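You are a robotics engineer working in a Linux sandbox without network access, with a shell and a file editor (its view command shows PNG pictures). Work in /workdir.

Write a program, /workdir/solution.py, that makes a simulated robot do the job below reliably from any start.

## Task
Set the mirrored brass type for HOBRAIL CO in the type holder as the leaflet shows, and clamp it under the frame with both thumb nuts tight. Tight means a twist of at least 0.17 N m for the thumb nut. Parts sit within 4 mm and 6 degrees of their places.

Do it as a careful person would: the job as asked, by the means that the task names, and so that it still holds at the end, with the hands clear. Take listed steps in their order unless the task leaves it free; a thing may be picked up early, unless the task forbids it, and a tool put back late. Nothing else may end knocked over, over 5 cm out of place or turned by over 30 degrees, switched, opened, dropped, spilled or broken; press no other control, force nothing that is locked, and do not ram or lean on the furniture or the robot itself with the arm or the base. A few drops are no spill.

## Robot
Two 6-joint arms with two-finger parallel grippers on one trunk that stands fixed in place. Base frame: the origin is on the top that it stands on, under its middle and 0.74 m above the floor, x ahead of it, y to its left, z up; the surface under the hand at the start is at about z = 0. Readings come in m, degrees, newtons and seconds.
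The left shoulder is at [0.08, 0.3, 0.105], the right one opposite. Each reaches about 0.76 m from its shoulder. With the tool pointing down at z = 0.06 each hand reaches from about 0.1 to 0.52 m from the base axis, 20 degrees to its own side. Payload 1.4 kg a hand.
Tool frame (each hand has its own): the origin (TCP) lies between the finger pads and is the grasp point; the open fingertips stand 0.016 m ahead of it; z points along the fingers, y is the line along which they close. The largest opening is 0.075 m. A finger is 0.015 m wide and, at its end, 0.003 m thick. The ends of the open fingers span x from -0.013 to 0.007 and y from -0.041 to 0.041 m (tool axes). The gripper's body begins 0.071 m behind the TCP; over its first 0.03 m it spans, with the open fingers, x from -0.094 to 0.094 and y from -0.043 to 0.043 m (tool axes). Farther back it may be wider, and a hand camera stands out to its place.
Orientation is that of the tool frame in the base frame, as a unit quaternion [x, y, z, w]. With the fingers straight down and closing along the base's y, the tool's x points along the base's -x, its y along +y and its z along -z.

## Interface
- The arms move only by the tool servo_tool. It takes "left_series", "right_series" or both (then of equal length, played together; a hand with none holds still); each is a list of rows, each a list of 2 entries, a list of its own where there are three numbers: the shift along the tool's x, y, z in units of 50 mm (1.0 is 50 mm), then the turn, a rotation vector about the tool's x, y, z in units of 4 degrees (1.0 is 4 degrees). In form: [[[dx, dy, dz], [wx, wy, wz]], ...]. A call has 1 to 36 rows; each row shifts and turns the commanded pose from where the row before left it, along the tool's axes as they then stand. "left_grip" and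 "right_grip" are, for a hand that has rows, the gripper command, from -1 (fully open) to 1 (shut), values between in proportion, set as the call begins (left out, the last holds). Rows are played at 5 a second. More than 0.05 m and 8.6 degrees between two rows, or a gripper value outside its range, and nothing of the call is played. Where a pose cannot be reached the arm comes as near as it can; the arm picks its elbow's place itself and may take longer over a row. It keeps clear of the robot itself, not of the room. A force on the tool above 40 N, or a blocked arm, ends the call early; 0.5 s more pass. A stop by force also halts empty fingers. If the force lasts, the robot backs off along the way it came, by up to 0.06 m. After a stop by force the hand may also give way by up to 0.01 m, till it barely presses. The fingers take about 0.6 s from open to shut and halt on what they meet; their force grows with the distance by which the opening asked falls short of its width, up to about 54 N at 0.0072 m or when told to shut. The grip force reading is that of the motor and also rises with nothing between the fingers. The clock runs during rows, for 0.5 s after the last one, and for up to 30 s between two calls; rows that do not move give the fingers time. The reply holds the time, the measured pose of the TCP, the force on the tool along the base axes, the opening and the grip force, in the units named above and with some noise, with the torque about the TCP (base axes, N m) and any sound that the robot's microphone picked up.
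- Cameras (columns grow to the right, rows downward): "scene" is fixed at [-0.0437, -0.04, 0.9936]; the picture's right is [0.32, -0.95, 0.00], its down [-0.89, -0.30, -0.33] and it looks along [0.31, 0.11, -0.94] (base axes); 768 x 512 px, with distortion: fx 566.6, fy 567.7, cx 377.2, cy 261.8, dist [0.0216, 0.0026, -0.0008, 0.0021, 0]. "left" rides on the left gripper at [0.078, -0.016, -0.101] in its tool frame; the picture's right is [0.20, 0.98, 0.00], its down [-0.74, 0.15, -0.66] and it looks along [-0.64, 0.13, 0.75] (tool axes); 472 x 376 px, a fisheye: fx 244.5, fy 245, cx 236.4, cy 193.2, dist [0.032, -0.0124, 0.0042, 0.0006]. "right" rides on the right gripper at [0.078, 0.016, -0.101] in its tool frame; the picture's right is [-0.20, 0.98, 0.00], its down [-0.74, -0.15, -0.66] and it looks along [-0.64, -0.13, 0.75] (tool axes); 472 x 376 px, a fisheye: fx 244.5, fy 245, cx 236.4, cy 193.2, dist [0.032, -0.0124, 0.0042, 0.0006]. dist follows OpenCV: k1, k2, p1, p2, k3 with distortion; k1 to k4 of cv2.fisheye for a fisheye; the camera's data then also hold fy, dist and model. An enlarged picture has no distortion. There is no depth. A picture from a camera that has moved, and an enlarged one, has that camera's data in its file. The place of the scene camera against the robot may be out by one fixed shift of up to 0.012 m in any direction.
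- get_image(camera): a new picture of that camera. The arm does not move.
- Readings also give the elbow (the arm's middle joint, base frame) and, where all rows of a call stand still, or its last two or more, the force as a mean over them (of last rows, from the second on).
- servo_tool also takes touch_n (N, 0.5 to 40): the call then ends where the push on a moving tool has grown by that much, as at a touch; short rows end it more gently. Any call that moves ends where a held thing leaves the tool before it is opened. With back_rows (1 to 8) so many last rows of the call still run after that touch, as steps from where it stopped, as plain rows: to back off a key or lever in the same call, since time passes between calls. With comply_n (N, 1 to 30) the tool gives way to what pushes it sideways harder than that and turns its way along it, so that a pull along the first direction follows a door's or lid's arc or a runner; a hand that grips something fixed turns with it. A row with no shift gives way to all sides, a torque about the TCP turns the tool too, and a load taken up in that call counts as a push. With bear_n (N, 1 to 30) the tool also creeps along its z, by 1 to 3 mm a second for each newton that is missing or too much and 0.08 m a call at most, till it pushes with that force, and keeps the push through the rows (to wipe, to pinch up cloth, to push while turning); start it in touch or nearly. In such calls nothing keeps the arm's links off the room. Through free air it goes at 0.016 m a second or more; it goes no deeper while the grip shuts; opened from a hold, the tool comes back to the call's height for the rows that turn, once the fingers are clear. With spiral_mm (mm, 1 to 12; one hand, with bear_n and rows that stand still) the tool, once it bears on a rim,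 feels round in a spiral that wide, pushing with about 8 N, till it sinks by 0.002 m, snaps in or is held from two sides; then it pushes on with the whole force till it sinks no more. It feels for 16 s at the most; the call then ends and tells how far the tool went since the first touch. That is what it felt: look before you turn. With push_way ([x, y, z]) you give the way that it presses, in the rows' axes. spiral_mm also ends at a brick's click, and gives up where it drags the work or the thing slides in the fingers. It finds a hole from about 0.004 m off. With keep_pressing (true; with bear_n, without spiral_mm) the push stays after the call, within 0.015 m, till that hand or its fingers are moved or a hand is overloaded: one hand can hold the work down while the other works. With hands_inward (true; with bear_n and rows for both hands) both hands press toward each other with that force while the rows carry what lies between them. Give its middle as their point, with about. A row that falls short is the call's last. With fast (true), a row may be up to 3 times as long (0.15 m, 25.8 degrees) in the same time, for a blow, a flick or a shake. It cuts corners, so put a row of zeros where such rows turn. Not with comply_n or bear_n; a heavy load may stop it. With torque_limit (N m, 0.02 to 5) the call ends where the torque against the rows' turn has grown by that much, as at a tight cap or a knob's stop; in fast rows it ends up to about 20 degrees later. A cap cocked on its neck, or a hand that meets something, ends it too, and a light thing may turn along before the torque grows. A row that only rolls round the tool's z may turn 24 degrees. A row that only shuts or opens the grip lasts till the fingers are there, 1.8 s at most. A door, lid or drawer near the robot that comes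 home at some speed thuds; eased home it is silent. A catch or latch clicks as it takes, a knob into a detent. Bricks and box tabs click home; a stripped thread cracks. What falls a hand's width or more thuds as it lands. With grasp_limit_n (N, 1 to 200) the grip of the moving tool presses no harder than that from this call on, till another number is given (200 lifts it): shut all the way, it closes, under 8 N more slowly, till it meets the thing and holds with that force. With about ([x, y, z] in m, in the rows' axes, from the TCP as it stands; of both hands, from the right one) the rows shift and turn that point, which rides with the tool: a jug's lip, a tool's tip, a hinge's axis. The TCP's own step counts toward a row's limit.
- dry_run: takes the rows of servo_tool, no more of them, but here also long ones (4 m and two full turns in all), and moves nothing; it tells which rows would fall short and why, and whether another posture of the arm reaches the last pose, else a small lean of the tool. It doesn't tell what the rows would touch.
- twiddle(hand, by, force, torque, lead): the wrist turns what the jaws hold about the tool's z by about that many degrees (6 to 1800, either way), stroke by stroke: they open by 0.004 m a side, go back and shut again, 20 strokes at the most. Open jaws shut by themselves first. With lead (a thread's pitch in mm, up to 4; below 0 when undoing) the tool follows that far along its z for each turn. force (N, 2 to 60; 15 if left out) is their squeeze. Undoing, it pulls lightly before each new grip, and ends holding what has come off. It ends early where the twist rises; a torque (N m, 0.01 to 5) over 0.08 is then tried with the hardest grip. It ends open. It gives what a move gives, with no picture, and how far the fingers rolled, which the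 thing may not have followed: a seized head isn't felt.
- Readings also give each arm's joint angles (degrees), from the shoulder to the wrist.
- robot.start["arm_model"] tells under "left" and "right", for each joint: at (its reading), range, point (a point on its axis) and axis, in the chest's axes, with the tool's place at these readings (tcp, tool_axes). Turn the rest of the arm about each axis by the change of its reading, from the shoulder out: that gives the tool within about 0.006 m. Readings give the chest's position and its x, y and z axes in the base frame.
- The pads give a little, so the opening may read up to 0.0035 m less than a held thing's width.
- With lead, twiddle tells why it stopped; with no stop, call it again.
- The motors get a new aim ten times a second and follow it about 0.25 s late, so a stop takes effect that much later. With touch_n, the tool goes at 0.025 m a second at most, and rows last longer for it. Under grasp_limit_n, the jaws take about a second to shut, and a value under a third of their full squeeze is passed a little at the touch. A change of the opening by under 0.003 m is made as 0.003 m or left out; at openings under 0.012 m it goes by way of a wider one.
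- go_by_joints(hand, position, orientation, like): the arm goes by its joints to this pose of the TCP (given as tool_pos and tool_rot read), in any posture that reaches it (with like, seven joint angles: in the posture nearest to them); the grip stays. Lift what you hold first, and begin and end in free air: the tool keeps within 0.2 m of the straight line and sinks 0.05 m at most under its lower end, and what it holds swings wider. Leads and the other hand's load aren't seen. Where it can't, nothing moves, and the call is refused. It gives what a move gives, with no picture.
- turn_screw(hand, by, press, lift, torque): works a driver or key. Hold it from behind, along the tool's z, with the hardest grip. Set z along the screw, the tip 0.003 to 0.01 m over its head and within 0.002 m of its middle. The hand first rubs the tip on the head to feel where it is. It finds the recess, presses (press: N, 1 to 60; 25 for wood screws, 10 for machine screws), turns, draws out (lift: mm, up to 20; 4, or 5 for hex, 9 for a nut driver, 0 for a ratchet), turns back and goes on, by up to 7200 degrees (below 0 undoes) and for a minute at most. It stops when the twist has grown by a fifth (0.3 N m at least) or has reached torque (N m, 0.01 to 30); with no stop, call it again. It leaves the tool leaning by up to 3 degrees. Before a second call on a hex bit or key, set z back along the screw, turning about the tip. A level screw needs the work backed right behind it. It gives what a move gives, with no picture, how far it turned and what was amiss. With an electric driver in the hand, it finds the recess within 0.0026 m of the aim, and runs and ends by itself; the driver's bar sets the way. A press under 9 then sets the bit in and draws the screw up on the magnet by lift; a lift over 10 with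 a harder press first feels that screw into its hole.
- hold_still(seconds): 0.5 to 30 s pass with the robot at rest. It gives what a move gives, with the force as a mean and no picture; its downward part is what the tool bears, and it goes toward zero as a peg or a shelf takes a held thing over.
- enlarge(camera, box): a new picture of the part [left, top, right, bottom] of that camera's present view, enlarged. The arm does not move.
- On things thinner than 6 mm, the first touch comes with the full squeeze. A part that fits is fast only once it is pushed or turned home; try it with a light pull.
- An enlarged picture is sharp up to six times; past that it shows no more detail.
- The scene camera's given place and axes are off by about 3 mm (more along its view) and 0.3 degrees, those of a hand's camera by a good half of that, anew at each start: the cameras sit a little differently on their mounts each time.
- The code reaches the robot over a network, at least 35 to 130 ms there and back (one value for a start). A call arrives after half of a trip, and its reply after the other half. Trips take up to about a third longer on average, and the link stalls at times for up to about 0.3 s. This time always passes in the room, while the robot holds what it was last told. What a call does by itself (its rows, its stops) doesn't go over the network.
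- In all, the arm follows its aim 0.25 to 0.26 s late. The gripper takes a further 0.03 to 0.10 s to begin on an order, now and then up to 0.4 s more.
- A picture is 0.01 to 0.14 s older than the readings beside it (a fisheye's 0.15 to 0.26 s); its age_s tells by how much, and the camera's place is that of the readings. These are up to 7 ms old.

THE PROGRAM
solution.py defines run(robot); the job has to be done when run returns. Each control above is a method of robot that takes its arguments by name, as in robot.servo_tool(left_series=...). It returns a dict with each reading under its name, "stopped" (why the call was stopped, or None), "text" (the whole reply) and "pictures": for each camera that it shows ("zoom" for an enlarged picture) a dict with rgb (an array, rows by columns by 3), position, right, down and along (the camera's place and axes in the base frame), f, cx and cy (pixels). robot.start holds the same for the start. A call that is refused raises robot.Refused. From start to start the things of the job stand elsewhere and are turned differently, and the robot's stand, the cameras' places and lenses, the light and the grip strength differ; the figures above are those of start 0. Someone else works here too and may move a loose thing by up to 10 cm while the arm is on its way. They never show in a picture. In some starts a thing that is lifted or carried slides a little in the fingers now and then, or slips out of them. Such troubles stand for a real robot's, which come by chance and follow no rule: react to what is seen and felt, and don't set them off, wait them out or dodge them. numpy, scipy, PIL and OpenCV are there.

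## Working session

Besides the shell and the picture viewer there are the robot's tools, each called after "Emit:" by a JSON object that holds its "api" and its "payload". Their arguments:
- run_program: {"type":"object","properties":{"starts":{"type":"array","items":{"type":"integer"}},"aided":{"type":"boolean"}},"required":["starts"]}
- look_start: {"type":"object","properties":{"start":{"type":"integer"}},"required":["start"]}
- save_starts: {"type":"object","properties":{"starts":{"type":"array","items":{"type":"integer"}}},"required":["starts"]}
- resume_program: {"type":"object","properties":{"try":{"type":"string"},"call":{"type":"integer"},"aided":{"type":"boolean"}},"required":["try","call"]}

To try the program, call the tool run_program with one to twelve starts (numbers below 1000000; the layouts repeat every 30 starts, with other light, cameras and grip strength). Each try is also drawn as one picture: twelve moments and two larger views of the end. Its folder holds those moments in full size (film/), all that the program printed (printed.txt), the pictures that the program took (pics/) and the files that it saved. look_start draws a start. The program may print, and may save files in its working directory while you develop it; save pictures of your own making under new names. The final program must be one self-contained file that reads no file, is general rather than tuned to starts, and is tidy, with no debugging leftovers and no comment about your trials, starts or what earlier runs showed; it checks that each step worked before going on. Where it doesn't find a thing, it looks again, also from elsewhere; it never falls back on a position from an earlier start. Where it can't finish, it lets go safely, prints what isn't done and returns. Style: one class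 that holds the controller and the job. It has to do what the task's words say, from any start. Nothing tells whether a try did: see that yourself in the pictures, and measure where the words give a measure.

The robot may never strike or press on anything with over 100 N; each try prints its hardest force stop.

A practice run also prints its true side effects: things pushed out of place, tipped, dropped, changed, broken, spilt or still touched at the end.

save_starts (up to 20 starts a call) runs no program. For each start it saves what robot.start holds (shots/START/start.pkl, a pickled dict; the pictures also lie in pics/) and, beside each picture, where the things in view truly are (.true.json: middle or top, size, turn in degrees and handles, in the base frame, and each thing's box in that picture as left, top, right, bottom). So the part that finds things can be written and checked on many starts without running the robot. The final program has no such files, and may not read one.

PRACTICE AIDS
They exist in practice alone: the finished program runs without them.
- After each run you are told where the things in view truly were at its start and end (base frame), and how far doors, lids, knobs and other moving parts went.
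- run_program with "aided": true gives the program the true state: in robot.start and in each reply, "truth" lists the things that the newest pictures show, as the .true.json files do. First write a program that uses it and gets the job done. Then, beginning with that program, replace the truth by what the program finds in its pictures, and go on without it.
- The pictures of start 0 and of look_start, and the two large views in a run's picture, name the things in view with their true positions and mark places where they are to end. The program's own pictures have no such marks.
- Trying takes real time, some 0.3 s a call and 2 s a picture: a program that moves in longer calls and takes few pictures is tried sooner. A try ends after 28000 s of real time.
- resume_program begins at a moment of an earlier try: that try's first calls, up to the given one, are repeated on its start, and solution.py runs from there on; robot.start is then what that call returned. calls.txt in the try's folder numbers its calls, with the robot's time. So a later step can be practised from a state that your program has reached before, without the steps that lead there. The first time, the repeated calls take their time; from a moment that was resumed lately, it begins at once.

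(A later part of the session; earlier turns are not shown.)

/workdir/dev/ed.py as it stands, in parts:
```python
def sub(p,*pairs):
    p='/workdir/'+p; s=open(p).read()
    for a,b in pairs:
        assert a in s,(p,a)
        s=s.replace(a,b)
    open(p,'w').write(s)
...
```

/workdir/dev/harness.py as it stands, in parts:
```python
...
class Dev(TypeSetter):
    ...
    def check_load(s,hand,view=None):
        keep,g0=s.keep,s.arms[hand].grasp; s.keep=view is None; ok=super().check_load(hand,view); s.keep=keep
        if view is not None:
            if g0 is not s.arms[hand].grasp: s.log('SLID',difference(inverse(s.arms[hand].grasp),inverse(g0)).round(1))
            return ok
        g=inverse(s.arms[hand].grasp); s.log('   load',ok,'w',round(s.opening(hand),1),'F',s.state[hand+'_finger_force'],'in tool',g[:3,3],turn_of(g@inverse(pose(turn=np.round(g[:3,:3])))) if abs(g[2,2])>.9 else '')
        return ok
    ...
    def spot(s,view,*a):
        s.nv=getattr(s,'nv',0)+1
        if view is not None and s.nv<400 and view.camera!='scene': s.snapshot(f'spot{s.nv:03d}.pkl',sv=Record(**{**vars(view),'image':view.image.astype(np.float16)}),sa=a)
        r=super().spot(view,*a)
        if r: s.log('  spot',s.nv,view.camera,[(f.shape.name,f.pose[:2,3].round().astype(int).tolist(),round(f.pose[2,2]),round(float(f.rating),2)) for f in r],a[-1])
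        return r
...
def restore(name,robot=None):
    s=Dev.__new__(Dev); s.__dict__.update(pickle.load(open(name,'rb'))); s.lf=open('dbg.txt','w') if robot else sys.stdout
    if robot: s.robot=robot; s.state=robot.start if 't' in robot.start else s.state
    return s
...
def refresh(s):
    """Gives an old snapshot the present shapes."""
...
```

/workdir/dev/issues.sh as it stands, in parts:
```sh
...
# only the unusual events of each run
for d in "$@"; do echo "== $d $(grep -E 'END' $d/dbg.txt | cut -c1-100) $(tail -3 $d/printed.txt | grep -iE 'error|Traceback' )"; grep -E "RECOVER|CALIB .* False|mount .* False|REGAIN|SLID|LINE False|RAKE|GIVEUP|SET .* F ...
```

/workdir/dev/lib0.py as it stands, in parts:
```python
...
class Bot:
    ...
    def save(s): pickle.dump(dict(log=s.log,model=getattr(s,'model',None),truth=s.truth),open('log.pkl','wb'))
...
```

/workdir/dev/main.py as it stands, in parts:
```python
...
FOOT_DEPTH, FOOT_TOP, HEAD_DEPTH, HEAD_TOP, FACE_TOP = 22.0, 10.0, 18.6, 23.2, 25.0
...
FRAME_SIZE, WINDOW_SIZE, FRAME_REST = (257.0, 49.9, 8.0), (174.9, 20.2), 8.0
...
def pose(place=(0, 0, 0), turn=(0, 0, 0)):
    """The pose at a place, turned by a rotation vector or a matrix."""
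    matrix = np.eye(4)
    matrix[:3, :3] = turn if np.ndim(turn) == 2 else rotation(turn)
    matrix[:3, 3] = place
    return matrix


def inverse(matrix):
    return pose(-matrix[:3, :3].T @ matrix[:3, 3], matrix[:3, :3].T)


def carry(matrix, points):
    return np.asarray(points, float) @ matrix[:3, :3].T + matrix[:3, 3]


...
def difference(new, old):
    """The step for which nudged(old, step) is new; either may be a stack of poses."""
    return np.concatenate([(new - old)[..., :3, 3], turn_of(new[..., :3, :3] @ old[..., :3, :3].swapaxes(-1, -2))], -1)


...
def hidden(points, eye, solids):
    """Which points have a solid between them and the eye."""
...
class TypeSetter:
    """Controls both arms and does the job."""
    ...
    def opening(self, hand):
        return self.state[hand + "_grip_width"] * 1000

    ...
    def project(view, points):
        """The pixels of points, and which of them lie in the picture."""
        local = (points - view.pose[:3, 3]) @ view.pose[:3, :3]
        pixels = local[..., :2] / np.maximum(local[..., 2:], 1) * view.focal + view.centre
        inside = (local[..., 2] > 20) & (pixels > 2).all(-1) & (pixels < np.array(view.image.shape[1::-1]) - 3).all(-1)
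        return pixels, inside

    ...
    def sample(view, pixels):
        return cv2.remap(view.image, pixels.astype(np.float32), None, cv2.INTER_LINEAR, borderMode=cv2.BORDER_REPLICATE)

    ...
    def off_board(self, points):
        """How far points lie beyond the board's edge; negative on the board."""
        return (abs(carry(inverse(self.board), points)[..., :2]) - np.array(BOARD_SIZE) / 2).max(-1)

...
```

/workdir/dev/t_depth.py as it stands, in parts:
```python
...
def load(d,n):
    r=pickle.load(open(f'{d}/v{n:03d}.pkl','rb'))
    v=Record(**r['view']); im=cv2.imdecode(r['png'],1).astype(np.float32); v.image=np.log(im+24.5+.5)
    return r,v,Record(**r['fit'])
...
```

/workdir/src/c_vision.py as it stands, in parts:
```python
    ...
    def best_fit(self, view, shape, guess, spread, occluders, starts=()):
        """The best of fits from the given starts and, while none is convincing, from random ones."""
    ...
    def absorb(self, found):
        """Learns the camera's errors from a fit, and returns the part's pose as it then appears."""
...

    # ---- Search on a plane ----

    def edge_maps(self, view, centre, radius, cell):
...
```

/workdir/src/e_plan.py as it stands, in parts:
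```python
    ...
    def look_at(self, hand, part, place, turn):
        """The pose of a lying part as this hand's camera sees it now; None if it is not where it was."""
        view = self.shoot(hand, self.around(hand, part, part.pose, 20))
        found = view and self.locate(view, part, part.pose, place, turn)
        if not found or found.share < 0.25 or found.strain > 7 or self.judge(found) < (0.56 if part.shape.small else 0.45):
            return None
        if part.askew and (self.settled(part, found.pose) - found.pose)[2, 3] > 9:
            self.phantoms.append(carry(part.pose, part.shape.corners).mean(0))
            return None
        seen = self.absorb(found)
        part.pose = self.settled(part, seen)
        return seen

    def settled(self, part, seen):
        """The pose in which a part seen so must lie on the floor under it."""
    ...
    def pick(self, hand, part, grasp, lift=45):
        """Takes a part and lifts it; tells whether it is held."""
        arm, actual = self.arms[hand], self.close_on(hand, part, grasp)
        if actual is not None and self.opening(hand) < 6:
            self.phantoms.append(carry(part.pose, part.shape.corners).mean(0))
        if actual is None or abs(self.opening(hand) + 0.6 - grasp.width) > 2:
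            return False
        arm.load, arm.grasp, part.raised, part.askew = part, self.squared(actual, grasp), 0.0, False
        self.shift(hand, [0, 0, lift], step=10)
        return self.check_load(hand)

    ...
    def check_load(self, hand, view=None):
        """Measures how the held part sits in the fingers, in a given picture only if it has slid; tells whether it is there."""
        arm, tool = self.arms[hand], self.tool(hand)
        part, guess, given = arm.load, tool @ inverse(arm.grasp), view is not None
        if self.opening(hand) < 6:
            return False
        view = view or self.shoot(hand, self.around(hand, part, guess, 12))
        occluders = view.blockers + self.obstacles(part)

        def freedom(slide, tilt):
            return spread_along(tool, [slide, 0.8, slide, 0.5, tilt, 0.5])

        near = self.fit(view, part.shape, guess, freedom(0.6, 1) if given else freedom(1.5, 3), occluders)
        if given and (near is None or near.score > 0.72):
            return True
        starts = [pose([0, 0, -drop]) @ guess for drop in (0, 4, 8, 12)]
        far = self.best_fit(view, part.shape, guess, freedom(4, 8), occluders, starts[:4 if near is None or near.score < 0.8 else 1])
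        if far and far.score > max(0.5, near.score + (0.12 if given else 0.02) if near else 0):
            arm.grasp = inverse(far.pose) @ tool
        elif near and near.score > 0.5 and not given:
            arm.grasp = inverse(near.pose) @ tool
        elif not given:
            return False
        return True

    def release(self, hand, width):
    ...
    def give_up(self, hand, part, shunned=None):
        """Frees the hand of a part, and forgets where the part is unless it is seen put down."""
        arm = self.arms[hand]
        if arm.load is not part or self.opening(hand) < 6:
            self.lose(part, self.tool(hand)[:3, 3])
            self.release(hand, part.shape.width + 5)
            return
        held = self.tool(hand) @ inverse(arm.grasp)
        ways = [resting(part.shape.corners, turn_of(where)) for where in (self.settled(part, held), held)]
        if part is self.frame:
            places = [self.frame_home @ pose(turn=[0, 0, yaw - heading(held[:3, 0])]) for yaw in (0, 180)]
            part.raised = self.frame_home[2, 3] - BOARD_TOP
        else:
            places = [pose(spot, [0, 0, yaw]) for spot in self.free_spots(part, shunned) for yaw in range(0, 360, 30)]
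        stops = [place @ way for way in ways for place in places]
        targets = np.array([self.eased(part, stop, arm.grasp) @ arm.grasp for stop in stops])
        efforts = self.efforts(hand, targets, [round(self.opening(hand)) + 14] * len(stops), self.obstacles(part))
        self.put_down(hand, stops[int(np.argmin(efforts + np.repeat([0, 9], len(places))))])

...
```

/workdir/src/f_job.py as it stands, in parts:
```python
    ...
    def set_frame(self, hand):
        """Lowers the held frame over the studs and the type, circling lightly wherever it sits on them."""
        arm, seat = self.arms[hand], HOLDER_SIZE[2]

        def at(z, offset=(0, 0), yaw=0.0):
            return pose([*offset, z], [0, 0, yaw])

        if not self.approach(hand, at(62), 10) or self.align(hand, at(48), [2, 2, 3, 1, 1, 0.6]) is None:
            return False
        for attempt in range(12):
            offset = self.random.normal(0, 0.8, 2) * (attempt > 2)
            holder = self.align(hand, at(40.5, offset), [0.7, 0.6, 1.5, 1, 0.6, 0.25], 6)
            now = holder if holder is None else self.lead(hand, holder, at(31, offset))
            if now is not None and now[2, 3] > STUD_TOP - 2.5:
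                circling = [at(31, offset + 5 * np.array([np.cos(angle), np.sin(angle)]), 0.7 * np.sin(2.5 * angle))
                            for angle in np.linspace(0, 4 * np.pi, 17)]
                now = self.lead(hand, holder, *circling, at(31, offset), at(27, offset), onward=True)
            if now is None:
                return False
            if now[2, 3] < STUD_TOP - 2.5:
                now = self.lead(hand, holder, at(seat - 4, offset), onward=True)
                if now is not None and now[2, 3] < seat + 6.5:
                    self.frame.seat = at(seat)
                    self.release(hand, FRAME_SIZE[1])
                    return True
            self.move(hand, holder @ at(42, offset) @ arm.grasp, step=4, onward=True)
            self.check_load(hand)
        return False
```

```bash
cd /workdir; cat > dev/t_sp3.py <<'E'
import sys,glob; sys.path.insert(0,'/workdir/dev')
from harness import *
part=int(sys.argv[1]); files=sorted(glob.glob('runs/05[7-9]*/spot*.pkl')+glob.glob('runs/06*/spot*.pkl')+glob.glob('runs/07*/spot*.pkl'))
files=sorted(files,key=lambda f:('071' not in f and '069_start74' not in f and '061_start44' not in f and 'start104' not in f,hash(f)%1 ))[part::2]
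t0=time.time(); res=[]
for f in files:
    if time.time()-t0>420: break
    try: s=restore(f)
    except Exception as e: continue
    sp=s.blocks[7]
    if sp.seat is not None or (sp.pose is not None and s.sa[-1]!='upright'): continue
    T=[t for t in s.truth or [] if 'spacer' in t['name']]
    if s.sa[-1]=='upright' and sp.pose is not None: continue
    s=refresh(s)
    v=s.sv; v.image=v.image.astype(np.float32); v.device=s.arms[v.camera]
    got=[]; conv=s.convincing
    def c(fo,askew):
        r=conv(fo,askew); got.append((fo,r)); return r
    s.convincing=c
    try: TypeSetter.spot(s,v,*s.sa)
    except Exception as e: print(f,e); continue
    for fo,r in got:
        if fo.rating>0.95 and fo.shape.name=='_':
            m=carry(fo.pose,fo.shape.corners).mean(0)
            d=np.linalg.norm(m[:2]-np.array(T[0]['centre'][:2])*1000) if T else 999
            u=s.project(v,m)[0]; sc=v.focal/np.linalg.norm(m-v.pose[:3,3])
            patch=s.sample(v,np.dstack(np.meshgrid(*[np.arange(-90,91)]*2))*sc/3+u)
            cs=(s.project(v,carry(fo.pose,fo.shape.corners))[0]-u)/sc*3+90
            res.append(dict(f=f,manner=s.sa[-1],rating=fo.rating,score=fo.score,ok=bool(r),d=d,off=float(s.off_board(m)),patch=patch.astype(np.float16),cs=cs,m=m))
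pickle.dump(res,open(f'/tmp/sp{part}.pkl','wb')); print(len(res),f)
E
(OMP_NUM_THREADS=1 python3 dev/t_sp3.py 0 > /tmp/sp0.txt 2>&1 &) ; (OMP_NUM_THREADS=1 python3 dev/t_sp3.py 1 > /tmp/sp1.txt 2>&1 &); grep -n "PLAN frame" -A200 runs/071_start26/dbg.txt | sed -E 's/array\(//g; s/ +/ /g; s/\.([], ])/\1/g' | cut -c1-170 | head -70
```

```text
443:[578 t=962] PLAN frame [383 79 20] ('left', 1, [ 0, 0, -1]), None) 0.2s
444-[581 t=968] 236 locate left frame sc 0.77 sh 0.57 st 1.5 [ 0.5 -1.6 -0.4 -0.5 -0.3 0.1] err [ 3.95 -12.39] yaw 0.3 tz 0.024 tilt 0
445-[583 t=970] 237 locate left frame sc 0.82 sh 0.55 st 1.5 [-0 2.9 0.4 -0.4 -0.2 -0 ] err [ 3.86 -9.43] yaw 0.3 tz 0.024 tilt 0
446-[585 t=971] 238 locate left frame sc 0.73 sh 0.49 st 1.1 [ 0.1 -0.2 0.1 -0.4 -0.2 0.1] err [ 3.95 -9.7 ] yaw 0.3 tz 0.024 tilt 0
447-[587 t=973] 239 locate left frame sc 0.73 sh 0.48 st 1.1 [ 0.1 -0.3 0.1 -0.4 -0.2 -0 ] err [ 4.06 -9.93] yaw 0.3 tz 0.024 tilt 0
448-[589 t=974] 240 locate left frame sc 0.76 sh 0.49 st 0.9 [-0.5 0.2 0.1 -0.3 -0.2 -0.1] err [ 3.55 -9.7 ] yaw 0.3 tz 0.024 tilt 0
449-[593 t=979] 241 fit left frame sc 0.80 sh 0.44 st 0.8 [ 0.1 -0.4 0.8 -0.6 -0.2 -0 ] err [ 2.59 -9.8 ] yaw 0.0 tz 0.059 tilt 1
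450-[593 t=979] 242 fit x5 left frame sc 0.80 sh 0.44 st 0.4 [ 0.1 -0.4 0.9 -0.7 -0.2 -0 ] err [ 2.57 -9.81] yaw 0.0 tz 0.059 tilt 1
451-[593 t=979] load True w 49.5 F 53.0 in tool [-11.01 0.1 16.96] [-0.18 -0.67 0.04]
452-[595 t=983] 243 fit left frame sc 0.74 sh 0.44 st 0.5 [-0.4 0.2 -0.3 0.2 0.2 0 ] err [ 1.8 -11.31] yaw 0.2 tz 0.078 tilt 0
453-[595 t=983] 244 fit x6 left frame sc 0.80 sh 0.46 st 0.4 [-0.4 0.2 0.1 0.5 0.4 0.1] err [ 1.77 -11.32] yaw 0.2 tz 0.078 tilt 0
454-[595 t=983] load True w 49.5 F 52.7 in tool [-10.65 -0.15 16.87] [-0.12 -0.04 -0.08]
455-[596 t=983] 245 fit x7 left holder sc 0.77 sh 0.28 st 1.9 [-1 -0.3 2.4 -0.3 0 -0.1] err [ 2.46 -11.94] yaw -0.1 tz 0.03 tilt 0
456-[596 t=983] at [-1.3 -0.7 62.6] [-0.2 -0.1 0.3] F [-0.7, 0.2, -1.4] TRUE [-1.87 -1.23 62 ] tilt 0
457-[597 t=983] 246 fit x7 left holder sc 0.76 sh 0.28 st 1.9 [-1 -0.3 2.3 -0.4 0.1 -0.1] err [ 2.45 -11.94] yaw -0.1 tz 0.03 tilt 0
458-[597 t=983] at [-1.3 -0.7 62.6] [-0.3 -0.1 0.3] F [-0.7, 0.2, -1.4] TRUE [-1.87 -1.23 62 ] tilt 0
459-[599 t=986] 247 fit x7 left holder sc 0.77 sh 0.31 st 1.8 [-0.5 -0.6 1.8 -0.5 -0.2 -0.1] err [ 2.91 -12.24] yaw -0.2 tz 0.03 tilt 0
460-[599 t=986] at [ 0.3 -0.3 49.5] [-0.2 -0.1 0.1] F [-0.4, -0.8, -2.0] TRUE [-0.5 -0.87 48 ] tilt 0
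461-[600 t=986] 248 fit x7 left holder sc 0.78 sh 0.31 st 1.9 [-0.5 -0.6 1.8 -0.6 -0.2 -0.1] err [ 2.94 -12.25] yaw -0.2 tz 0.03 tilt 0
462-[600 t=986] at [ 0.3 -0.3 49.5] [-0.2 -0.2 0.1] F [-0.4, -0.8, -2.0] TRUE [-0.5 -0.87 48 ] tilt 0
463-[602 t=988] 249 fit x7 left holder sc 0.77 sh 0.31 st 1.8 [ 0.1 -0.4 2 -0.4 -0.3 -0 ] err [ 3.57 -12.1 ] yaw -0.1 tz 0.03 tilt 0
464-[602 t=988] at [ 0.4 0.1 41.2] [ 0.1 0 -0.1] F [-0.4, -0.2, -1.5] TRUE [-0.5 -0.87 41 ] tilt 0
465-[604 t=991] 250 fit x7 left holder sc 0.79 sh 0.34 st 1.9 [ 0.1 -1.2 1.5 -0.6 -0.3 -0.1] err [ 3.51 -12.82] yaw -0.2 tz 0.03 tilt 0
466-[604 t=991] at [ 0.1 0.2 37.7] [-0 -0.1 0 ] F [0.4, -0.3, 3.6] TRUE [-0.5 -0.87 37 ] tilt 0
467-[607 t=1001] 251 fit x9 left holder sc 0.74 sh 0.44 st 2.5 [-0.6 0.7 3.1 0.2 0.2 0.4] err [ 2.82 -10.99] yaw 0.3 tz 0.03 tilt 0
468-[607 t=1001] at [-1.4 1.8 26.6] [ 0.3 0.9 -0.6] F [-0.5, -0.1, -1.6] TRUE [-0.87 0.5 27 ] tilt 1
469-[609 t=1003] 252 fit x9 left holder sc 0.74 sh 0.47 st 2.3 [-0.6 -0.8 2.1 -0.7 0.3 0.1] err [ 2.85 -12.48] yaw 0.1 tz 0.03 tilt 0
470-[609 t=1003] at [-0.1 1.7 22.6] [-0.3 0 -0.3] F [0.2, 0.1, 2.9] TRUE [-0.87 0.5 22 ] tilt 0
471-[611 t=1007] FRAME True
472-[611 t=1007] PLAN nut [490 -63 12] ('right', 1, [-0.13, 0.22, -0.97]), ([220, -32, 12]), [0, 0, 1]))) 16.1s
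473-[615 t=1036] 253 locate right nut sc 0.79 sh 1.00 st 3.0 [-0.4 0.5 4.2 -0.1 -0 -0 ] err [ 3.14 -13.33] yaw 89.2 tz 0.02 tilt 0
474-[617 t=1038] 254 locate right nut sc 0.76 sh 1.00 st 2.5 [-0.8 1.4 3.4 0.1 0.2 0 ] err [ 2.34 -11.95] yaw 89.2 tz 0.02 tilt 0
475-[619 t=1039] 255 locate right nut sc 0.83 sh 1.00 st 2.2 [-0.3 0.8 2.9 -0 0.3 0.1] err [ 2.12 -11.25] yaw 89.3 tz 0.02 tilt 0
476-[621 t=1040] 256 locate right nut sc 0.82 sh 1.00 st 2.5 [ 1 0.3 3.2 -0.3 0.1 0.1] err [ 3.12 -10.97] yaw 89.4 tz 0.02 tilt 0
477-[623 t=1042] 257 locate right nut sc 0.79 sh 1.00 st 1.9 [-1 -0.9 2.3 0.1 0.3 -0.5] err [ 2.09 -11.81] yaw 88.9 tz 0.02 tilt 0
478-[625 t=1043] 258 locate right nut sc 0.82 sh 1.00 st 1.4 [ 1.5 -1.3 1.3 -0.2 0.2 -0 ] err [ 3.65 -13.05] yaw 88.8 tz 0.02 tilt 0
479-[627 t=1044] 259 locate right nut sc 0.82 sh 1.00 st 1.6 [-0.5 0.3 2 0 0.3 -0.2] err [ 3.19 -12.64] yaw 88.6 tz 0.02 tilt 0
480-[631 t=1050] 260 fit right nut sc 0.91 sh 0.85 st 1.9 [ 1 -1 1.7 0.1 -0.3 -0 ] err [ 3.73 -12.07] yaw 88.3 tz 0.065 tilt 0
481-[631 t=1050] 261 fit x1 right nut sc 0.89 sh 0.87 st 1.4 [ 1.1 -1 1.7 0.2 -0.4 -0 ] err [ 3.74 -12.07] yaw 88.3 tz 0.065 tilt 0
482-[631 t=1050] load True w 23.0 F 31.1 in tool [ 1.42 -1.03 21.62] [ 0.3 14.44 3.44]
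483-[633 t=1054] 262 fit right nut sc 0.91 sh 0.80 st 3.2 [-1.9 1.7 -0.7 -0.3 -0.3 0 ] err [ 1.77 -10.45] yaw 88.2 tz 0.055 tilt 0
484-[633 t=1054] 263 fit x1 right nut sc 0.91 sh 0.80 st 3.1 [-1.7 1.9 -0.9 -0.1 -0.3 0 ] err [ 1.98 -10.2 ] yaw 88.2 tz 0.055 tilt 0
485-[633 t=1054] load True w 23.0 F 31.5 in tool [ 1.13 1.44 22.4 ] [ 0.67 14.52 3.39]
486-[638 t=1061] spot 93 right [('nut', [219, -32], 1, 1.2)] upright
487-[638 t=1061] PLAN nut [219 -32 12] ('left', 1, [ 0, 0, -1]), None) 3.7s
488-[642 t=1078] 264 locate left nut sc 0.83 sh 1.00 st 4.1 [-3 -3.2 5.4 -0.3 0.2 0.5] err [ -1.11 -15.14] yaw 89.6 tz 0.02 tilt 0
489-[644 t=1080] 265 locate left nut sc 0.82 sh 1.00 st 3.1 [ 0.5 -0.2 4.1 -0.3 0.1 0.1] err [ -0.57 -15.25] yaw 89.7 tz 0.02 tilt 0
490-[646 t=1082] 266 locate left nut sc 0.82 sh 1.00 st 2.7 [-0.2 0.4 3.5 0 0.4 0.1] err [ -0.84 -14.78] yaw 89.9 tz 0.02 tilt 0
491-[648 t=1083] 267 locate left nut sc 0.81 sh 1.00 st 2.8 [ 0.4 0 3.8 -0.1 0.2 0 ] err [ -0.35 -14.83] yaw 89.9 tz 0.02 tilt 0
492-[652 t=1088] 268 fit left nut sc 0.90 sh 0.80 st 1.2 [ 0.4 0.2 1.6 -0 0.4 0 ] err [ -0.6 -13.43] yaw 89.1 tz 0.059 tilt 2
493-[652 t=1088] 269 fit x1 left nut sc 0.91 sh 0.80 st 0.6 [ 0.3 0.1 1.8 -0 0.4 0 ] err [ -0.71 -13.54] yaw 89.1 tz 0.059 tilt 2
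494-[652 t=1088] load True w 23.0 F 30.5 in tool [-0.74 -0 21.2 ] [-0.19 0.2 0 ]
495-[654 t=1091] 270 fit left nut sc 0.90 sh 0.80 st 0.2 [-0 -0 -0.3 -0.1 0.1 -0 ] err [ 2.69 -13.37] yaw 89.1 tz 0.079 tilt 1
496-[654 t=1091] 271 fit x1 left nut sc 0.90 sh 0.80 st 0.2 [-0 -0.1 -0.2 -0.2 0.2 -0 ] err [ 2.65 -13.4 ] yaw 89.1 tz 0.079 tilt 1
497-[654 t=1091] load True w 23.0 F 31.1 in tool [-0.69 -0.01 21.47] [-0.26 0.37 0 ]
498-[655 t=1091] 272 fit x9 left holder sc 0.67 sh 0.29 st 1.9 [-0.6 -0.3 -0.1 0.3 -0.7 -0.1] err [ 2.82 -11.93] yaw -0.1 tz 0.03 tilt 0
499-[655 t=1091] at [-116.4 0.5 61.8] [ 1.1 -0.2 37.2] F [0.2, -0.5, -0.5] TRUE [-115.1 0.64 59.5 ] tilt 1
500-[656 t=1091] 273 fit x9 left holder sc 0.64 sh 0.20 st 2.0 [-0.1 -0 0 0.3 -0.8 0.1] err [ 2.77 -11.94] yaw -0.0 tz 0.03 tilt 0
501-[656 t=1091] at [-116.4 0.5 61.7] [ 1.2 -0.2 37.1] F [0.2, -0.5, -0.5] TRUE [-115.1 0.64 59.5 ] tilt 1
502-[658 t=1094] 274 fit x9 left holder sc 0.64 sh 0.19 st 2.2 [-0.2 -0.7 0 0.3 -0.8 -0.1] err [ 2.62 -12.57] yaw -0.2 tz 0.03 tilt 0
503-[658 t=1094] at [-113.7 -1.5 48.5] [ 0.5 -0.3 37.8] F [0.0, -0.5, 0.0] TRUE [-113 -1.73 45.5 ] tilt 1
504-[659 t=1094] 275 fit x9 left holder sc 0.64 sh 0.19 st 2.3 [ 0 -0.8 -0.1 0.1 -0.9 -0.2] err [ 2.84 -12.71] yaw -0.3 tz 0.03 tilt 0
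505-[659 t=1094] at [-113.6 -1.5 48.3] [ 0.4 -0.5 37.9] F [0.0, -0.5, 0.0] TRUE [-113 -1.73 45.5 ] tilt 1
506-[661 t=1096] 276 fit x9 left holder sc 0.62 sh 0.17 st 2.0 [-0.6 -0.3 -0.3 0.4 -0.7 -0.1] err [ 2.25 -12.25] yaw -0.2 tz 0.03 tilt 0
507-[661 t=1096] at [-115.7 -0.6 40.5] [-0.1 0.7 37.6] F [0.2, -0.1, -0.1] TRUE [-114.74 -0.73 37.5 ] tilt 2
508-[663 t=1098] 277 fit x9 left holder sc 0.64 sh 0.16 st 2.4 [ 0.4 0 -2.8 0.3 -0.2 -0.2] err [ 3.26 -11.9 ] yaw -0.3 tz 0.03 tilt 0
509-[663 t=1098] at [-115.2 1.2 43.3] [-0.4 0.8 37.7] F [-0.4, 0.5, -1.4] TRUE [-115.1 0.64 37.5 ] tilt 2
510-[665 t=1100] 278 fit x9 left holder sc 0.63 sh 0.16 st 2.2 [ 0.7 1.2 -2.7 0.2 -0.1 -0.1] err [ 3.58 -10.71] yaw -0.1 tz 0.03 tilt 0
511-[665 t=1100] at [-116.1 1.5 41.6] [-0.5 0.3 37.2] F [0.5, -0.4, -0.7] TRUE [-115.1 0.64 35.5 ] tilt 0
512-[667 t=1101] 279 fit x9 left holder sc 0.64 sh 0.16 st 2.6 [ 1.1 1.2 -3.3 0.2 -0.2 0 ] err [ 3.89 -10.72] yaw -0.0 tz 0.03 tilt 0
```

```bash
cd /workdir; python3 - <<'E'
from PIL import Image
ims=[Image.open(f'runs/071_start26/v{n}.jpg').convert('RGB') for n in (240,242,244,249)]
W=472
im=Image.new('RGB',(W*2,W*2))
for k,i in enumerate(ims): im.paste(i,((k%2)*W,(k//2)*W))
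im.save('/tmp/a.jpg',quality=85)
E
cat dev/contact.py; cat dev/t_depth.py | head -30; grep -n twiddle runs/070_start26/calls.txt | head -2; wc -l runs/070_start26/calls.txt
```

```text
import sys,json,os,glob
from PIL import Image,ImageDraw
d=sys.argv[1]; size=int(os.environ.get('S',200)); cols=int(os.environ.get('C',6))
calls=[l.split() for l in open(d+'/calls.txt') if 'enlarge' in l]
pics=sorted(glob.glob(d+'/pics/*_zoom.png'),key=lambda f:int(os.path.basename(f).split('_')[0]))
P={int(c[0]):(f,c[1]) for c,f in zip(calls,pics)}
nums=[]
for a in sys.argv[2:]:
    p=list(map(int,a.split(':'))); nums+=[p[0]] if len(p)==1 else [n for n in range(p[0],p[1]+1) if n in P][::p[2] if len(p)>2 else 1]
W=Image.new('RGB',(size*cols,size*((len(nums)+cols-1)//cols)))
for k,n in enumerate(nums):
    im=Image.open(P[n][0]).convert('RGB'); im.thumbnail((size,size)); ImageDraw.Draw(im).text((2,2),f'{n} {P[n][1]}',fill=(255,255,0)); W.paste(im,(size*(k%cols),size*(k//cols)))
W.save('/tmp/a.jpg',quality=85); print(len(nums),len(calls),len(pics))
import sys; sys.path.insert(0,'/workdir/dev')
from harness import *
def load(d,n):
    r=pickle.load(open(f'{d}/v{n:03d}.pkl','rb'))
    v=Record(**r['view']); im=cv2.imdecode(r['png'],1).astype(np.float32); v.image=np.log(im+24.5+.5)
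    return r,v,Record(**r['fit'])
if __name__=='__main__':
    d=sys.argv[1]; s=restore(f'{d}/{sys.argv[2]}')
    for n in map(int,sys.argv[3:]):
        r,v,f=load(d,n); s.state=r['state']
        sh=s.shapes[f.shape.name]
        eye=v.pose[:3,3]; mid=carry(f.pose,[0,0,10]); ray=(mid-eye); dist=np.linalg.norm(ray); ray/=dist
        out=[]
        for k in (-8,-4,0,4,8,12,16,20):
            g=pose(ray*k)@f.pose
            sp=np.zeros((6,6)); sp[:3,:3]=np.eye(3)*1.0-0.999*np.outer(ray,ray); sp[3:,3:]=np.diag([1,1,.1])
            ff=s.fit(v,sh,g,sp,v.blockers); out.append(f'{k}:{ff.score:.2f}')
        toolp=pose(v.pivot); 
        print(n,f'sc {f.score:.2f} dist {dist:.0f} ray',ray.round(2),' '.join(out),'nut-tcp',(f.pose[:3,3]-v.pivot).round(1),'prior sd along',np.sqrt(ray@f.prior[:3,:3]@ray).round(1))
2536 runs/070_start26/calls.txt
```

View /tmp/a.jpg

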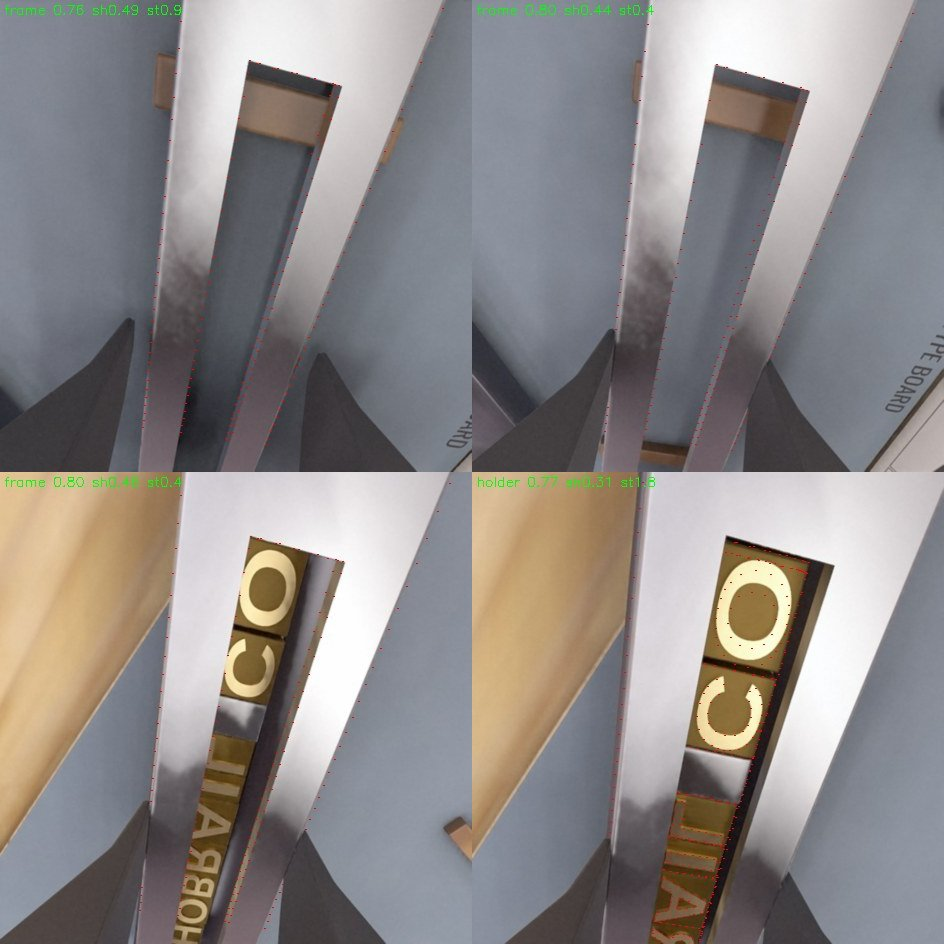

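```bash
cd /workdir; S=140 C=8 python3 dev/contact.py runs/070_start26 520:760:3
```

```text
39 1287 1287
```

View /tmp/a.jpg

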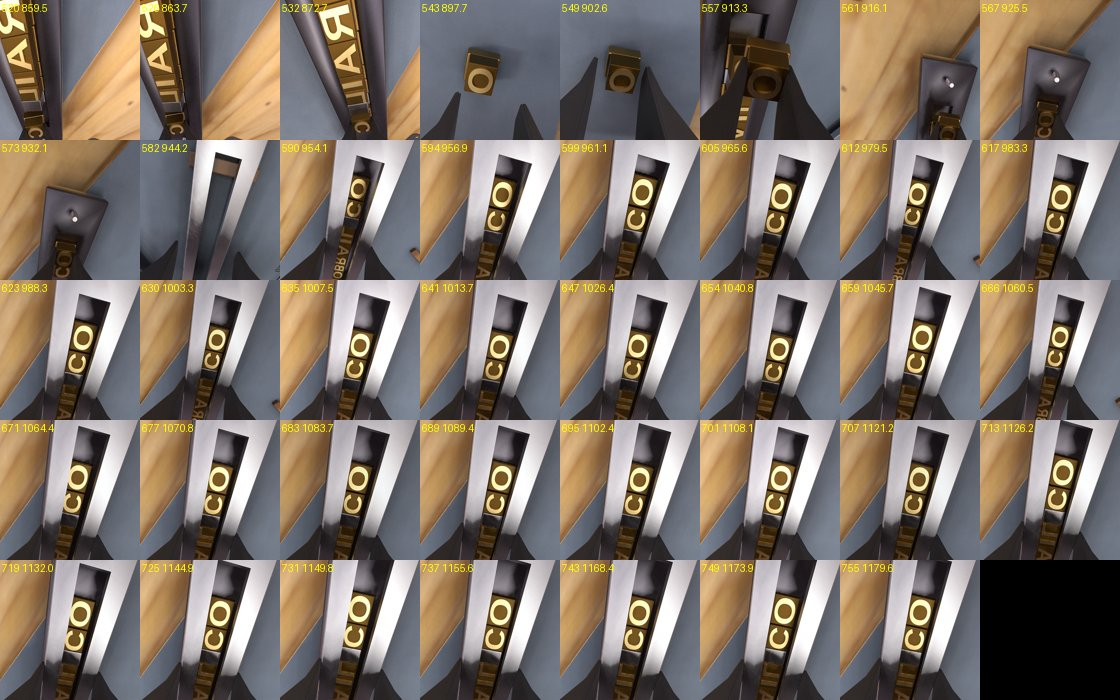

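```bash
cd /workdir; S=280 C=4 python3 dev/contact.py runs/070_start26 577:594; sed -n 576,596p runs/070_start26/calls.txt | tr '\n' ';'; cat /tmp/sp0.txt /tmp/sp1.txt
```

```text
9 1287 1287
576 937.0 s servo_tool;577 937.1 s enlarge;578 939.0 s servo_tool;579 941.8 s servo_tool;580 942.0 s enlarge;581 944.0 s servo_tool;582 944.2 s enlarge;583 945.8 s servo_tool;584 945.9 s enlarge;585 947.7 s servo_tool;586 948.7 s servo_tool;587 950.5 s servo_tool;588 950.7 s enlarge;589 954.0 s servo_tool;590 954.1 s enlarge;591 954.5 s enlarge;592 955.1 s enlarge;593 956.8 s servo_tool;594 956.9 s enlarge;595 957.5 s enlarge;596 959.2 s servo_tool;
```

View /tmp/a.jpg

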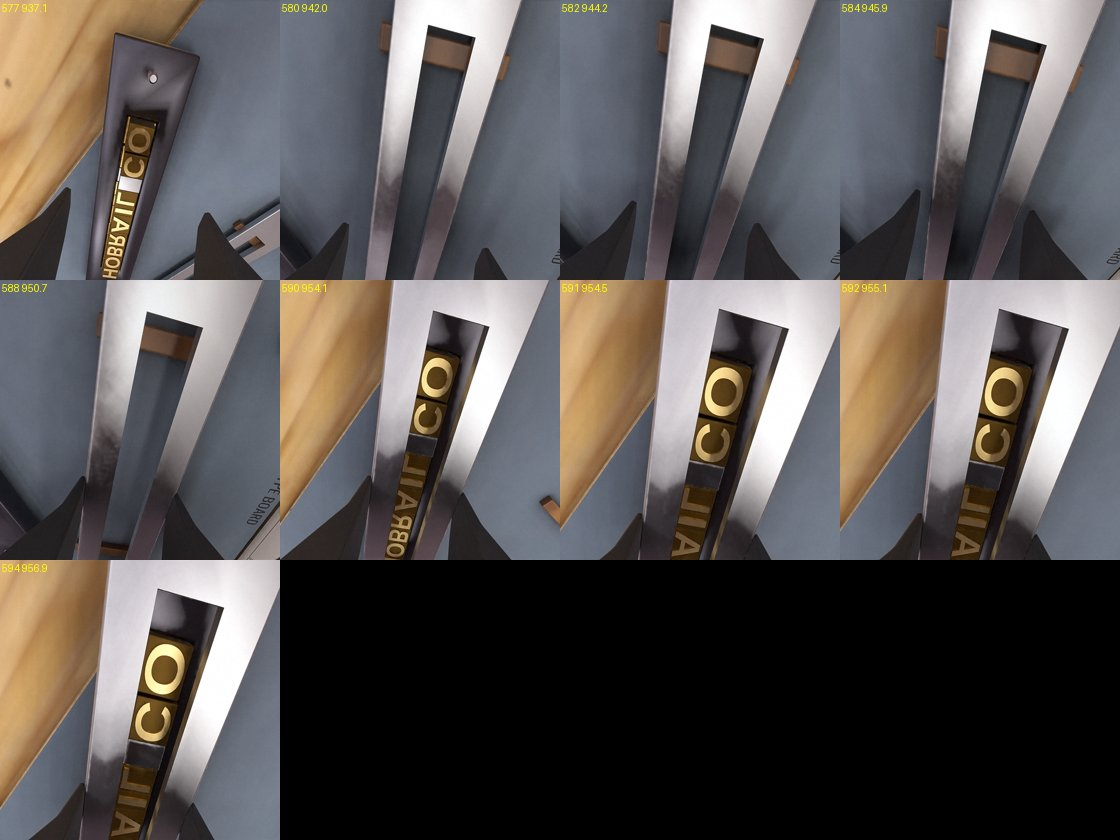

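```bash
cd /workdir; cat > dev/t_win.py <<'E'
import sys,glob,re; sys.path.insert(0,'/workdir/dev')
from t_depth import *
def slide(s,view,where,plot=False):
    end=np.sign(carry(inverse(where),view.pose[:3,3])[0])
    slides=np.arange(-30,22,0.25); across=np.add.outer([-WINDOW_SIZE[1]/2,WINDOW_SIZE[1]/2],np.arange(-3,3.1,0.25)).ravel()
    grid=np.dstack([*np.meshgrid(end*(WINDOW_SIZE[0]/2+slides),across),np.full((len(across),len(slides)),FRAME_SIZE[2])])
    pixels,inside=s.project(view,carry(where,grid))
    colours=s.sample(view,pixels).reshape(2,25,-1,3)
    sharp=abs(colours[:,3:]-colours[:,:-3]).max((1,3))*inside.all(0)
    prof=(np.minimum(sharp,0.2)-0.1).mean(0)
    k=np.argmax(np.cumsum(prof))
    return slides[k],prof,k,inside.all(0)
if __name__=='__main__':
  s=restore('runs/071_start26/'+sorted(os.path.basename(f) for f in glob.glob('runs/071_start26/snap*.pkl'))[0])
  for d in sys.argv[1:]:
    if not os.path.exists(d+'/dbg.txt'): continue
    L=open(d+'/dbg.txt').read().split('\n'); on=False; out=[]; grasp=None
    for l in L:
        if 'PLAN frame' in l: on=True
        if 'FRAME' in l: on=False
        m=re.match(r'\[\d+ t=\d+\] (\d+) (locate|fit x\d+) (left|right) (frame|holder)',l)
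        if on and m and os.path.exists(f'{d}/v{int(m[1]):03d}.pkl'):
            r,v,f=load(d,int(m[1]))
            if m[4]=='frame':
                where=f.pose
                if m[2]!='locate': grasp=inverse(v.pose)@where
            elif grasp is None: continue
            else: where=v.pose@grasp
            x,prof,k,ins=slide(s,v,where)
            out.append(f'{m[2][0] if m[4]=="frame" else "h"}{x:g}'+(f'[{m[1]}]' if abs(x)>1.3 else '')+('!' if ins[k+1:].sum()<12 else ''))
    if out: print(d[5:],' '.join(out))
E
python3 dev/t_win.py runs/06[1-9]* runs/071*; cat /tmp/sp0.txt /tmp/sp1.txt
```

```text
061_start37 l3.25[259] l3[260] l0 l0 f0 f0 h0 h0 h0 h0 h0 h0 h0 h0 h0 h0 h0 h0
061_start39 l3.25[233] l3[234] l3[235] l1.75[236] l0.25 l0.25 f0 f0 h0 h0 h0 h0 h0 h0 h0 h0 h0 f0.25 h0.25 h0.25 h0.25 h0.25 h0.25 h0.25 h0.25
061_start44 l3.25[256] l0 l1.75[258] l0 f0 f0 h0 h0 h0 h0 h0 h0 h0 h0 h0 h0 h0
061_start45 l0 l0.25 l0 l0.25 l0 f0 f0 h0 h0 h0 h0 h0 h0 h0
061_start46 l0 l0.25 l2.75[252] l0.25 l0.25 l0.25 f0 f0 h0 h0 h0 h0 h0 h0 h0 h0 h0 h0 f0.25 h0.25 h0.25 h0.25 h0.25 h0.25 f0.25 h0.25 h0.25 h0.25 h0.25 h0.25 h0.25 h0.25 h0 f1.5[288] h1.5[289] h1.5[290] h1.5[291] h1.5[292] h1.5[293] h1.5[294] h1.5[295] h1.5[296] f0.25 h0.25 h0.25 h0.25 h0.25 h0.25 h0.25 h0.25 h0.25
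061_start47 l0 l0 l0 l0 f0 f0 h0 h0 h0 h0 h0 h0 h0 h0 h0 h0 h0 f0 h0 h0 h0 h0 h0 h0 h0 h0.25
061_start48 l0 l1.75[259] l0 l1.75[261] l1.75[262] l0 l0 l0 f0 f0 h0 h0 h0 h0 h0 h0 h0.25
061_start49 l0.25 l0.25 l0.25 l0.25 l0.25 l0.25 l0.25 f0 f0 h0 h0 h0 h0 h0 h0 h0 h0.25
063_start104 l0 l0 l0.25 l0 l1.75[267] l0.25 f0 f0 h0 h0 h0 h0 h0 h0 h0 h0 h0 h0 h0 h0
063_start108 l3.25[231] l0 l0 l0 l0 l0 l0 f0 f0 h0 h0 h0 h0 h0 h0 h0 h0 h0 h0 h0 h0
063_start45 l0 l0 l0 l0 l0.25 l0.25 l0.25 f0 f0 h0 h0 h0 h0 h0 h0 h0 h0 h0 h0 h0.25
063_start46 l0.25 l0.25 l0.25 l0.25 l1.75[273] l0.25 f0 f0.25 h0.25 h0.25 h0.25 h0.25 h0.25 h0.25 h0.25 h0.25 h0.25 h0.25 h0.25
063_start64 l3.25[275] l3.25[276] l0 l0.25 f0 f0 h0 h0 h0 h0 h0 h0 h0 h0 h0 h0 h0 h0 h0
063_start67 l0 l0 l1.75[294] l0.25 l0.25 f0 f0.25 h0 h0 h0.25 h0.25 h0.25 h0 h0 h0 h0 h0 f0.25 h0.25 h0.25 h0.25 h0.25 h0.25 h0.25 h0.25 h0.25 f0.25 h0.25 h0.25 h0.25 h0.25 h0.25 h0 f0.25 h0 h0 h0 h0 h0 h0 h0 h0 h0
063_start75 l3.25[231] l0 l0 l0 l0 l0 f0 f0 h0 h0 h0 h0 h0 h0 h0 f0 h0 h0 h0 h0 h0 h0 h0 h0 h0
063_start76 l3.25[246] l2.25[247] l0 l0 f0 f0 h0 h0 h0 h0 h0 h0 h0 h0 h0 h0 h0 h0
068_start60 l0 l0 l0 l0 l0 l0 l0 f0 f0 h0 h0 h0 h0 h0 h0 h0
068_start61 l0 l0 l0 f0 f0 h0 h0 h0 h0 h0 h0 h0 h0 h0 h0 h0 h0
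068_start62 l3[240] l3[241] l0 l0.25 l0.25 l2[245] l0 f0 f0 h0 h0 h0 h0 h0 h0 h0 h0.25
068_start63 l3[239] l2.75[240] l0 l1.75[242] l1.5[243] l1.5[244] f1 f0 h0 h0 h0 h0 h0 h0 h0 h0 h0 h0.25
068_start66 l0.25 l0 l0 l0 l2[278] l0 f0 f0 h0 h0 h0 h0 h0 h0 h0 h0 h0 h0 h0 f0 h0 h0 h0 h0 h0 h0
068_start68 l0.25 l0.25 l0.25 l0.25 f0.25 f0.25 h0.25 h0.25 h0.25 h0.25 h0.25 h0.25 h0.25 h0.25 h0.25 h0.25 h0.25 f0.25 h0.25 h0.25 h0.25 h0.25 h0.25 h0.25 h0.25 h0.5 h0.5
068_start69 l3.25[240] l0 l0.25 l0 l2.75[244] l2.25[245] f0 f0 h0 h0 h0 h0 h0 h0 h0 h0 h0 h0 h0
068_start76 l2.5[278] l2[279] l0 l0 l0 l0 f0.25 f0 h0 h0 h0 h0 h0 h0 h0.25
069_start66 l0 l0 l0 l-2.5[263] l0 l0 l0 l1.75[267] f0 f0 h0 h0 h0 h0 h0 h0 h0 h0 h0 f0 h0 h0 h0 h0 h0.25
069_start70 l3.25[253] l9.25[254] l10.25[255] l3.25[256] l0 l0 l0 l0 l0 f0 f0 h0 h0 h0 h0 h0 h0.25 h0.25 h0.25
069_start71 l3.25[257] l0.25 l0.25 f0 f0 h0 h0 h0 h0 h0 h0 h0 h0.25 h0.25
069_start72 l0 l0.25 l0 f0 f0.25 h0.25 h0.25 h0.25 h0.25 h0.25 h0.25 h0.25 h0.25 f0.25 h0.25 h0.25 h0.25 h0.25 h0.25 h0.25 h0.25 h0.25 f0.25 h0 h0 h0.25 h0.25 h0.25
069_start73 l3.25[251] l0.25 l2.75[253] l0.25 l0.25 l0.25 l0.25 f0 f0.25 h0.25 h0.25 h0.25 h0.25 h0.25 h0.25 h0.25 h0.25 h0.25 h0.25 h0.25 h0.25 h0.25
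069_start74 l2.25[266] l0 l0 f0 f0 h0 h0 h0 h0 h0 h0 h0 h0 h0.25
069_start77 l3.25[314] l3.25[315] l3[316] l0 l0 l0 l0 f0 f0 h0 h0 h0 h0 h0 h0 h0 h0 h0 h0 h0 h0 h0
069_start78 l3.25[241] l0 l0 l0 f0 f0 h0 h0 h0 h0 h0 h0 h0 h0.25
069_start79 l0 l0.25 l1.5[243] l0 f0 f4.25[248] h4.25[249] h4.25[250] h4.25[251] h4.25[252] h4.25[253] h4.25[254] h4.25[255] h4.25[256] h4.25[257]
069_start94 l3.25[256] l2.75[257] l0 l1.5[259] f0 f0 h0 h0 h0 h0 h0 h0 h0 h0 h0 h0 h0.25
071_start25 l0.25 l0.25 l1.5[268] l0.25 f0 f0.25 h0 h0 h0.25 h0 h0.25 h0.25 h0.25 h0.25 h0.25 h0.25 f0.25 h0.25 h0.25 h0.25 h0.25 h0.25 h0.25 h0.25 h0.25 h0.25
071_start26 l3.25[236] l0 l0 l0 l0 f0 f0 h0 h0 h0 h0 h0 h0 h0 h0
```

```bash
cd /workdir; cp -r src dev/src_bak8; cat dev/ed.py; for d in runs/06[1-9]* runs/071*; do grep -B1 "FRAME True" $d/dbg.txt 2>/dev/null | grep " at " | sed -E 's/ +/ /g' | cut -d' ' -f3-10 | tr '\n' ' '; done; echo; python3 - <<'E'
import sys; sys.path.insert(0,'dev')
from ed import *
sub('src/c_vision.py',('''    # ---- Search on a plane ----
''','''    def by_window(self, view, where):
        """The frame's pose, slid along its length to where the sides of its window are seen to end."""
        eye, slides = view.pose[:3, 3], np.arange(-30, 22, 0.25)
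        end = np.sign(carry(inverse(where), eye)[0])
        across = np.add.outer([-WINDOW_SIZE[1] / 2, WINDOW_SIZE[1] / 2], np.arange(-3, 3.1, 0.25))
        points = carry(where, np.dstack(np.broadcast_arrays(end * (WINDOW_SIZE[0] / 2 + slides), across.reshape(-1, 1), FRAME_SIZE[2])))
        pixels, shown = self.project(view, points)
        colours = self.sample(view, pixels).reshape(*across.shape, -1, 3)
        sharpness = abs(colours[:, 3:] - colours[:, :-3]).max((1, 3)).clip(0, 0.2).mean(0)
        evidence = np.cumsum((sharpness - 0.1) * (shown & ~hidden(points, eye, view.blockers)).all(0))
        return where @ pose([end * slides[np.argmax(evidence - 0.01 * abs(slides))], 0, 0])

    # ---- Search on a plane ----
'''))
sub('src/e_plan.py',('''        seen = self.absorb(found)
        part.pose = self.settled(part, seen)
''','''        if part is self.frame:
            found.pose = self.by_window(view, found.pose)
        seen = self.absorb(found)
        part.pose = self.settled(part, seen)
'''),('''        if given and (near is None or near.score > 0.72):
            return True
        starts = [pose([0, 0, -drop]) @ guess for drop in (0, 4, 8, 12)]
        far = self.best_fit(view, part.shape, guess, freedom(4, 8), occluders, starts[:4 if near is None or near.score < 0.8 else 1])
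        if far and far.score > max(0.5, near.score + (0.12 if given else 0.02) if near else 0):
            arm.grasp = inverse(far.pose) @ tool
        elif near and near.score > 0.5 and not given:
            arm.grasp = inverse(near.pose) @ tool
        elif not given:
            return False
        return True
''','''        if not given or near and near.score < 0.72:
            starts = [pose([0, 0, -drop]) @ guess for drop in (0, 4, 8, 12)]
            far = self.best_fit(view, part.shape, guess, freedom(4, 8), occluders, starts[:4 if near is None or near.score < 0.8 else 1])
            if far and far.score > max(0.5, near.score + (0.12 if given else 0.02) if near else 0):
                guess = far.pose
            elif near and near.score > 0.5 and not given:
                guess = near.pose
            elif not given:
                return False
        arm.grasp = inverse(self.by_window(view, guess) if part is self.frame else guess) @ tool
        return True
'''),('''        if actual is None or abs(self.opening(hand) + 0.6 - grasp.width) > 2:
            return False
''','''        # Slanting fingers may meet a block's foot, which is wider than its head.
        widest = FOOT_DEPTH if grasp.width == HEAD_DEPTH and not grasp.final else grasp.width
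        if actual is None or not grasp.width - 2 < self.opening(hand) + 0.6 < widest + 2:
            return False
'''))
sub('src/f_job.py',('if now is not None and now[2, 3] < seat + 6.5:','if now is not None and now[2, 3] < seat + 6.5 and np.hypot(*now[:2, 3]) < 6:'))
sub('dev/harness.py',("if g0 is not s.arms[hand].grasp: s.log","if abs(difference(inverse(s.arms[hand].grasp),inverse(g0))).max()>0.6: s.log"))
E
cat /tmp/sp0.txt /tmp/sp1.txt
```

```text
def sub(p,*pairs):
    p='/workdir/'+p; s=open(p).read()
    for a,b in pairs:
        assert a in s,(p,a)
        s=s.replace(a,b)
    open(p,'w').write(s)
def method(p,name,new):
    """replace a whole method/function by name"""
    import re
    p='/workdir/'+p; s=open(p).read()
    m=re.search(r'^((    )?(@staticmethod\n    )?def '+name+r'\()',s,re.M); assert m,name
    ind='    ' if m.group(2) else ''
    e=re.search(r'\n\n+(?='+ind+r'(def |@|# ----|class ))',s[m.end():])
    end=m.end()+e.start() if e else len(s.rstrip('\n'))
    s=s[:m.start()]+new.strip('\n')+s[end:] if new.strip() else s[:m.start()]+s[end:].lstrip('\n')
    open(p,'w').write(s)
at [ 1.3 1.2 23.6] [-1.1 -0.1 0.1] at [-0.5 1.5 24.8] [ 0.7 -0.2 -0.3] at [-0.8 0.3 24.6] [-0.3 -0.2 -0.4] F at [-0.4 -1.1 23.2] [-0.3 0.2 -0. ] at [-0.5 -1.9 21.8] [0.1 0.5 0.5] F at [ 0.6 -0.9 21.2] [0.6 0.6 0.2] at [-0.6 -0.2 22.6] [-0.5 0.3 -0.1] F at [-0.5 -0. 23.6] [-1.1 0.2 0.1] F at [-2.1 0.1 23.6] [0.2 1.1 0.1] F at [ 0.8 0.4 24.1] [ 0.3 0. at [-0.8 -0.4 23.5] [-0.6 0.2 -0. ] at [ 1.4 -0.8 22.4] [-0.2 -0.3 0.1] at [-1.9 -0. 22.5] [ 0.3 0.2 -0.8] at [ 0.7 -1.6 23.1] [-0. 1.1 0.3] at [-0.5 -0.1 20.5] [-0.3 0.8 0. ] at [ 0.3 -0.2 24.1] [-0.3 0.4 0.4] at [-0.4 -0.9 19.9] [-0.3 -0.5 0.5] F at [-0.4 0.7 24.6] [-0.8 1.5 -0.2] F at [ 0.4 -0.5 21.2] [ 0.1 0.2 at [ 0.5 -1.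 22.3] [ 0. -0.2 at [ 0.2 -0.8 23.9] [-0.8 0.7 0.4] at [ 1.3 1.6 24.6] [ 1.6 -1.4 at [-1.1 0.1 22.7] [ 0.5 0.1 -0.1] at [-1.1 -0.8 22.1] [0.1 0.5 0. ] at [-1.2 0.2 23.3] [-1.3 0.5 -0. ] at [-0.1 0.3 22.1] [-0.4 0.2 -0.2] F at [-0.3 -0.2 23.9] [-0.2 0.2 0.4] F at [-0.1 0.4 22.7] [-1.1 0.6 -0.1] F at [-0.8 -0.7 26.4] [-0.6 0. 0.1] F at [ 0.2 -0.4 22.9] [-0.8 0.5 0. at [-0.3 1. 24.9] [0.8 0. 0. ] at [ 0.6 0.4 24.5] [-0.4 -0.1 -0.2] at [-3.3 0. 22.4] [ 0.2 0.9 -0.4] at [-1.4 0.3 23.9] [-0.8 0.5 0. ] at [-0.3 -0.7 22.2] [-0.5 0.5 0.2] F at [-0.1 1.7 22.6] [-0.3 0. -0.3] F 
```

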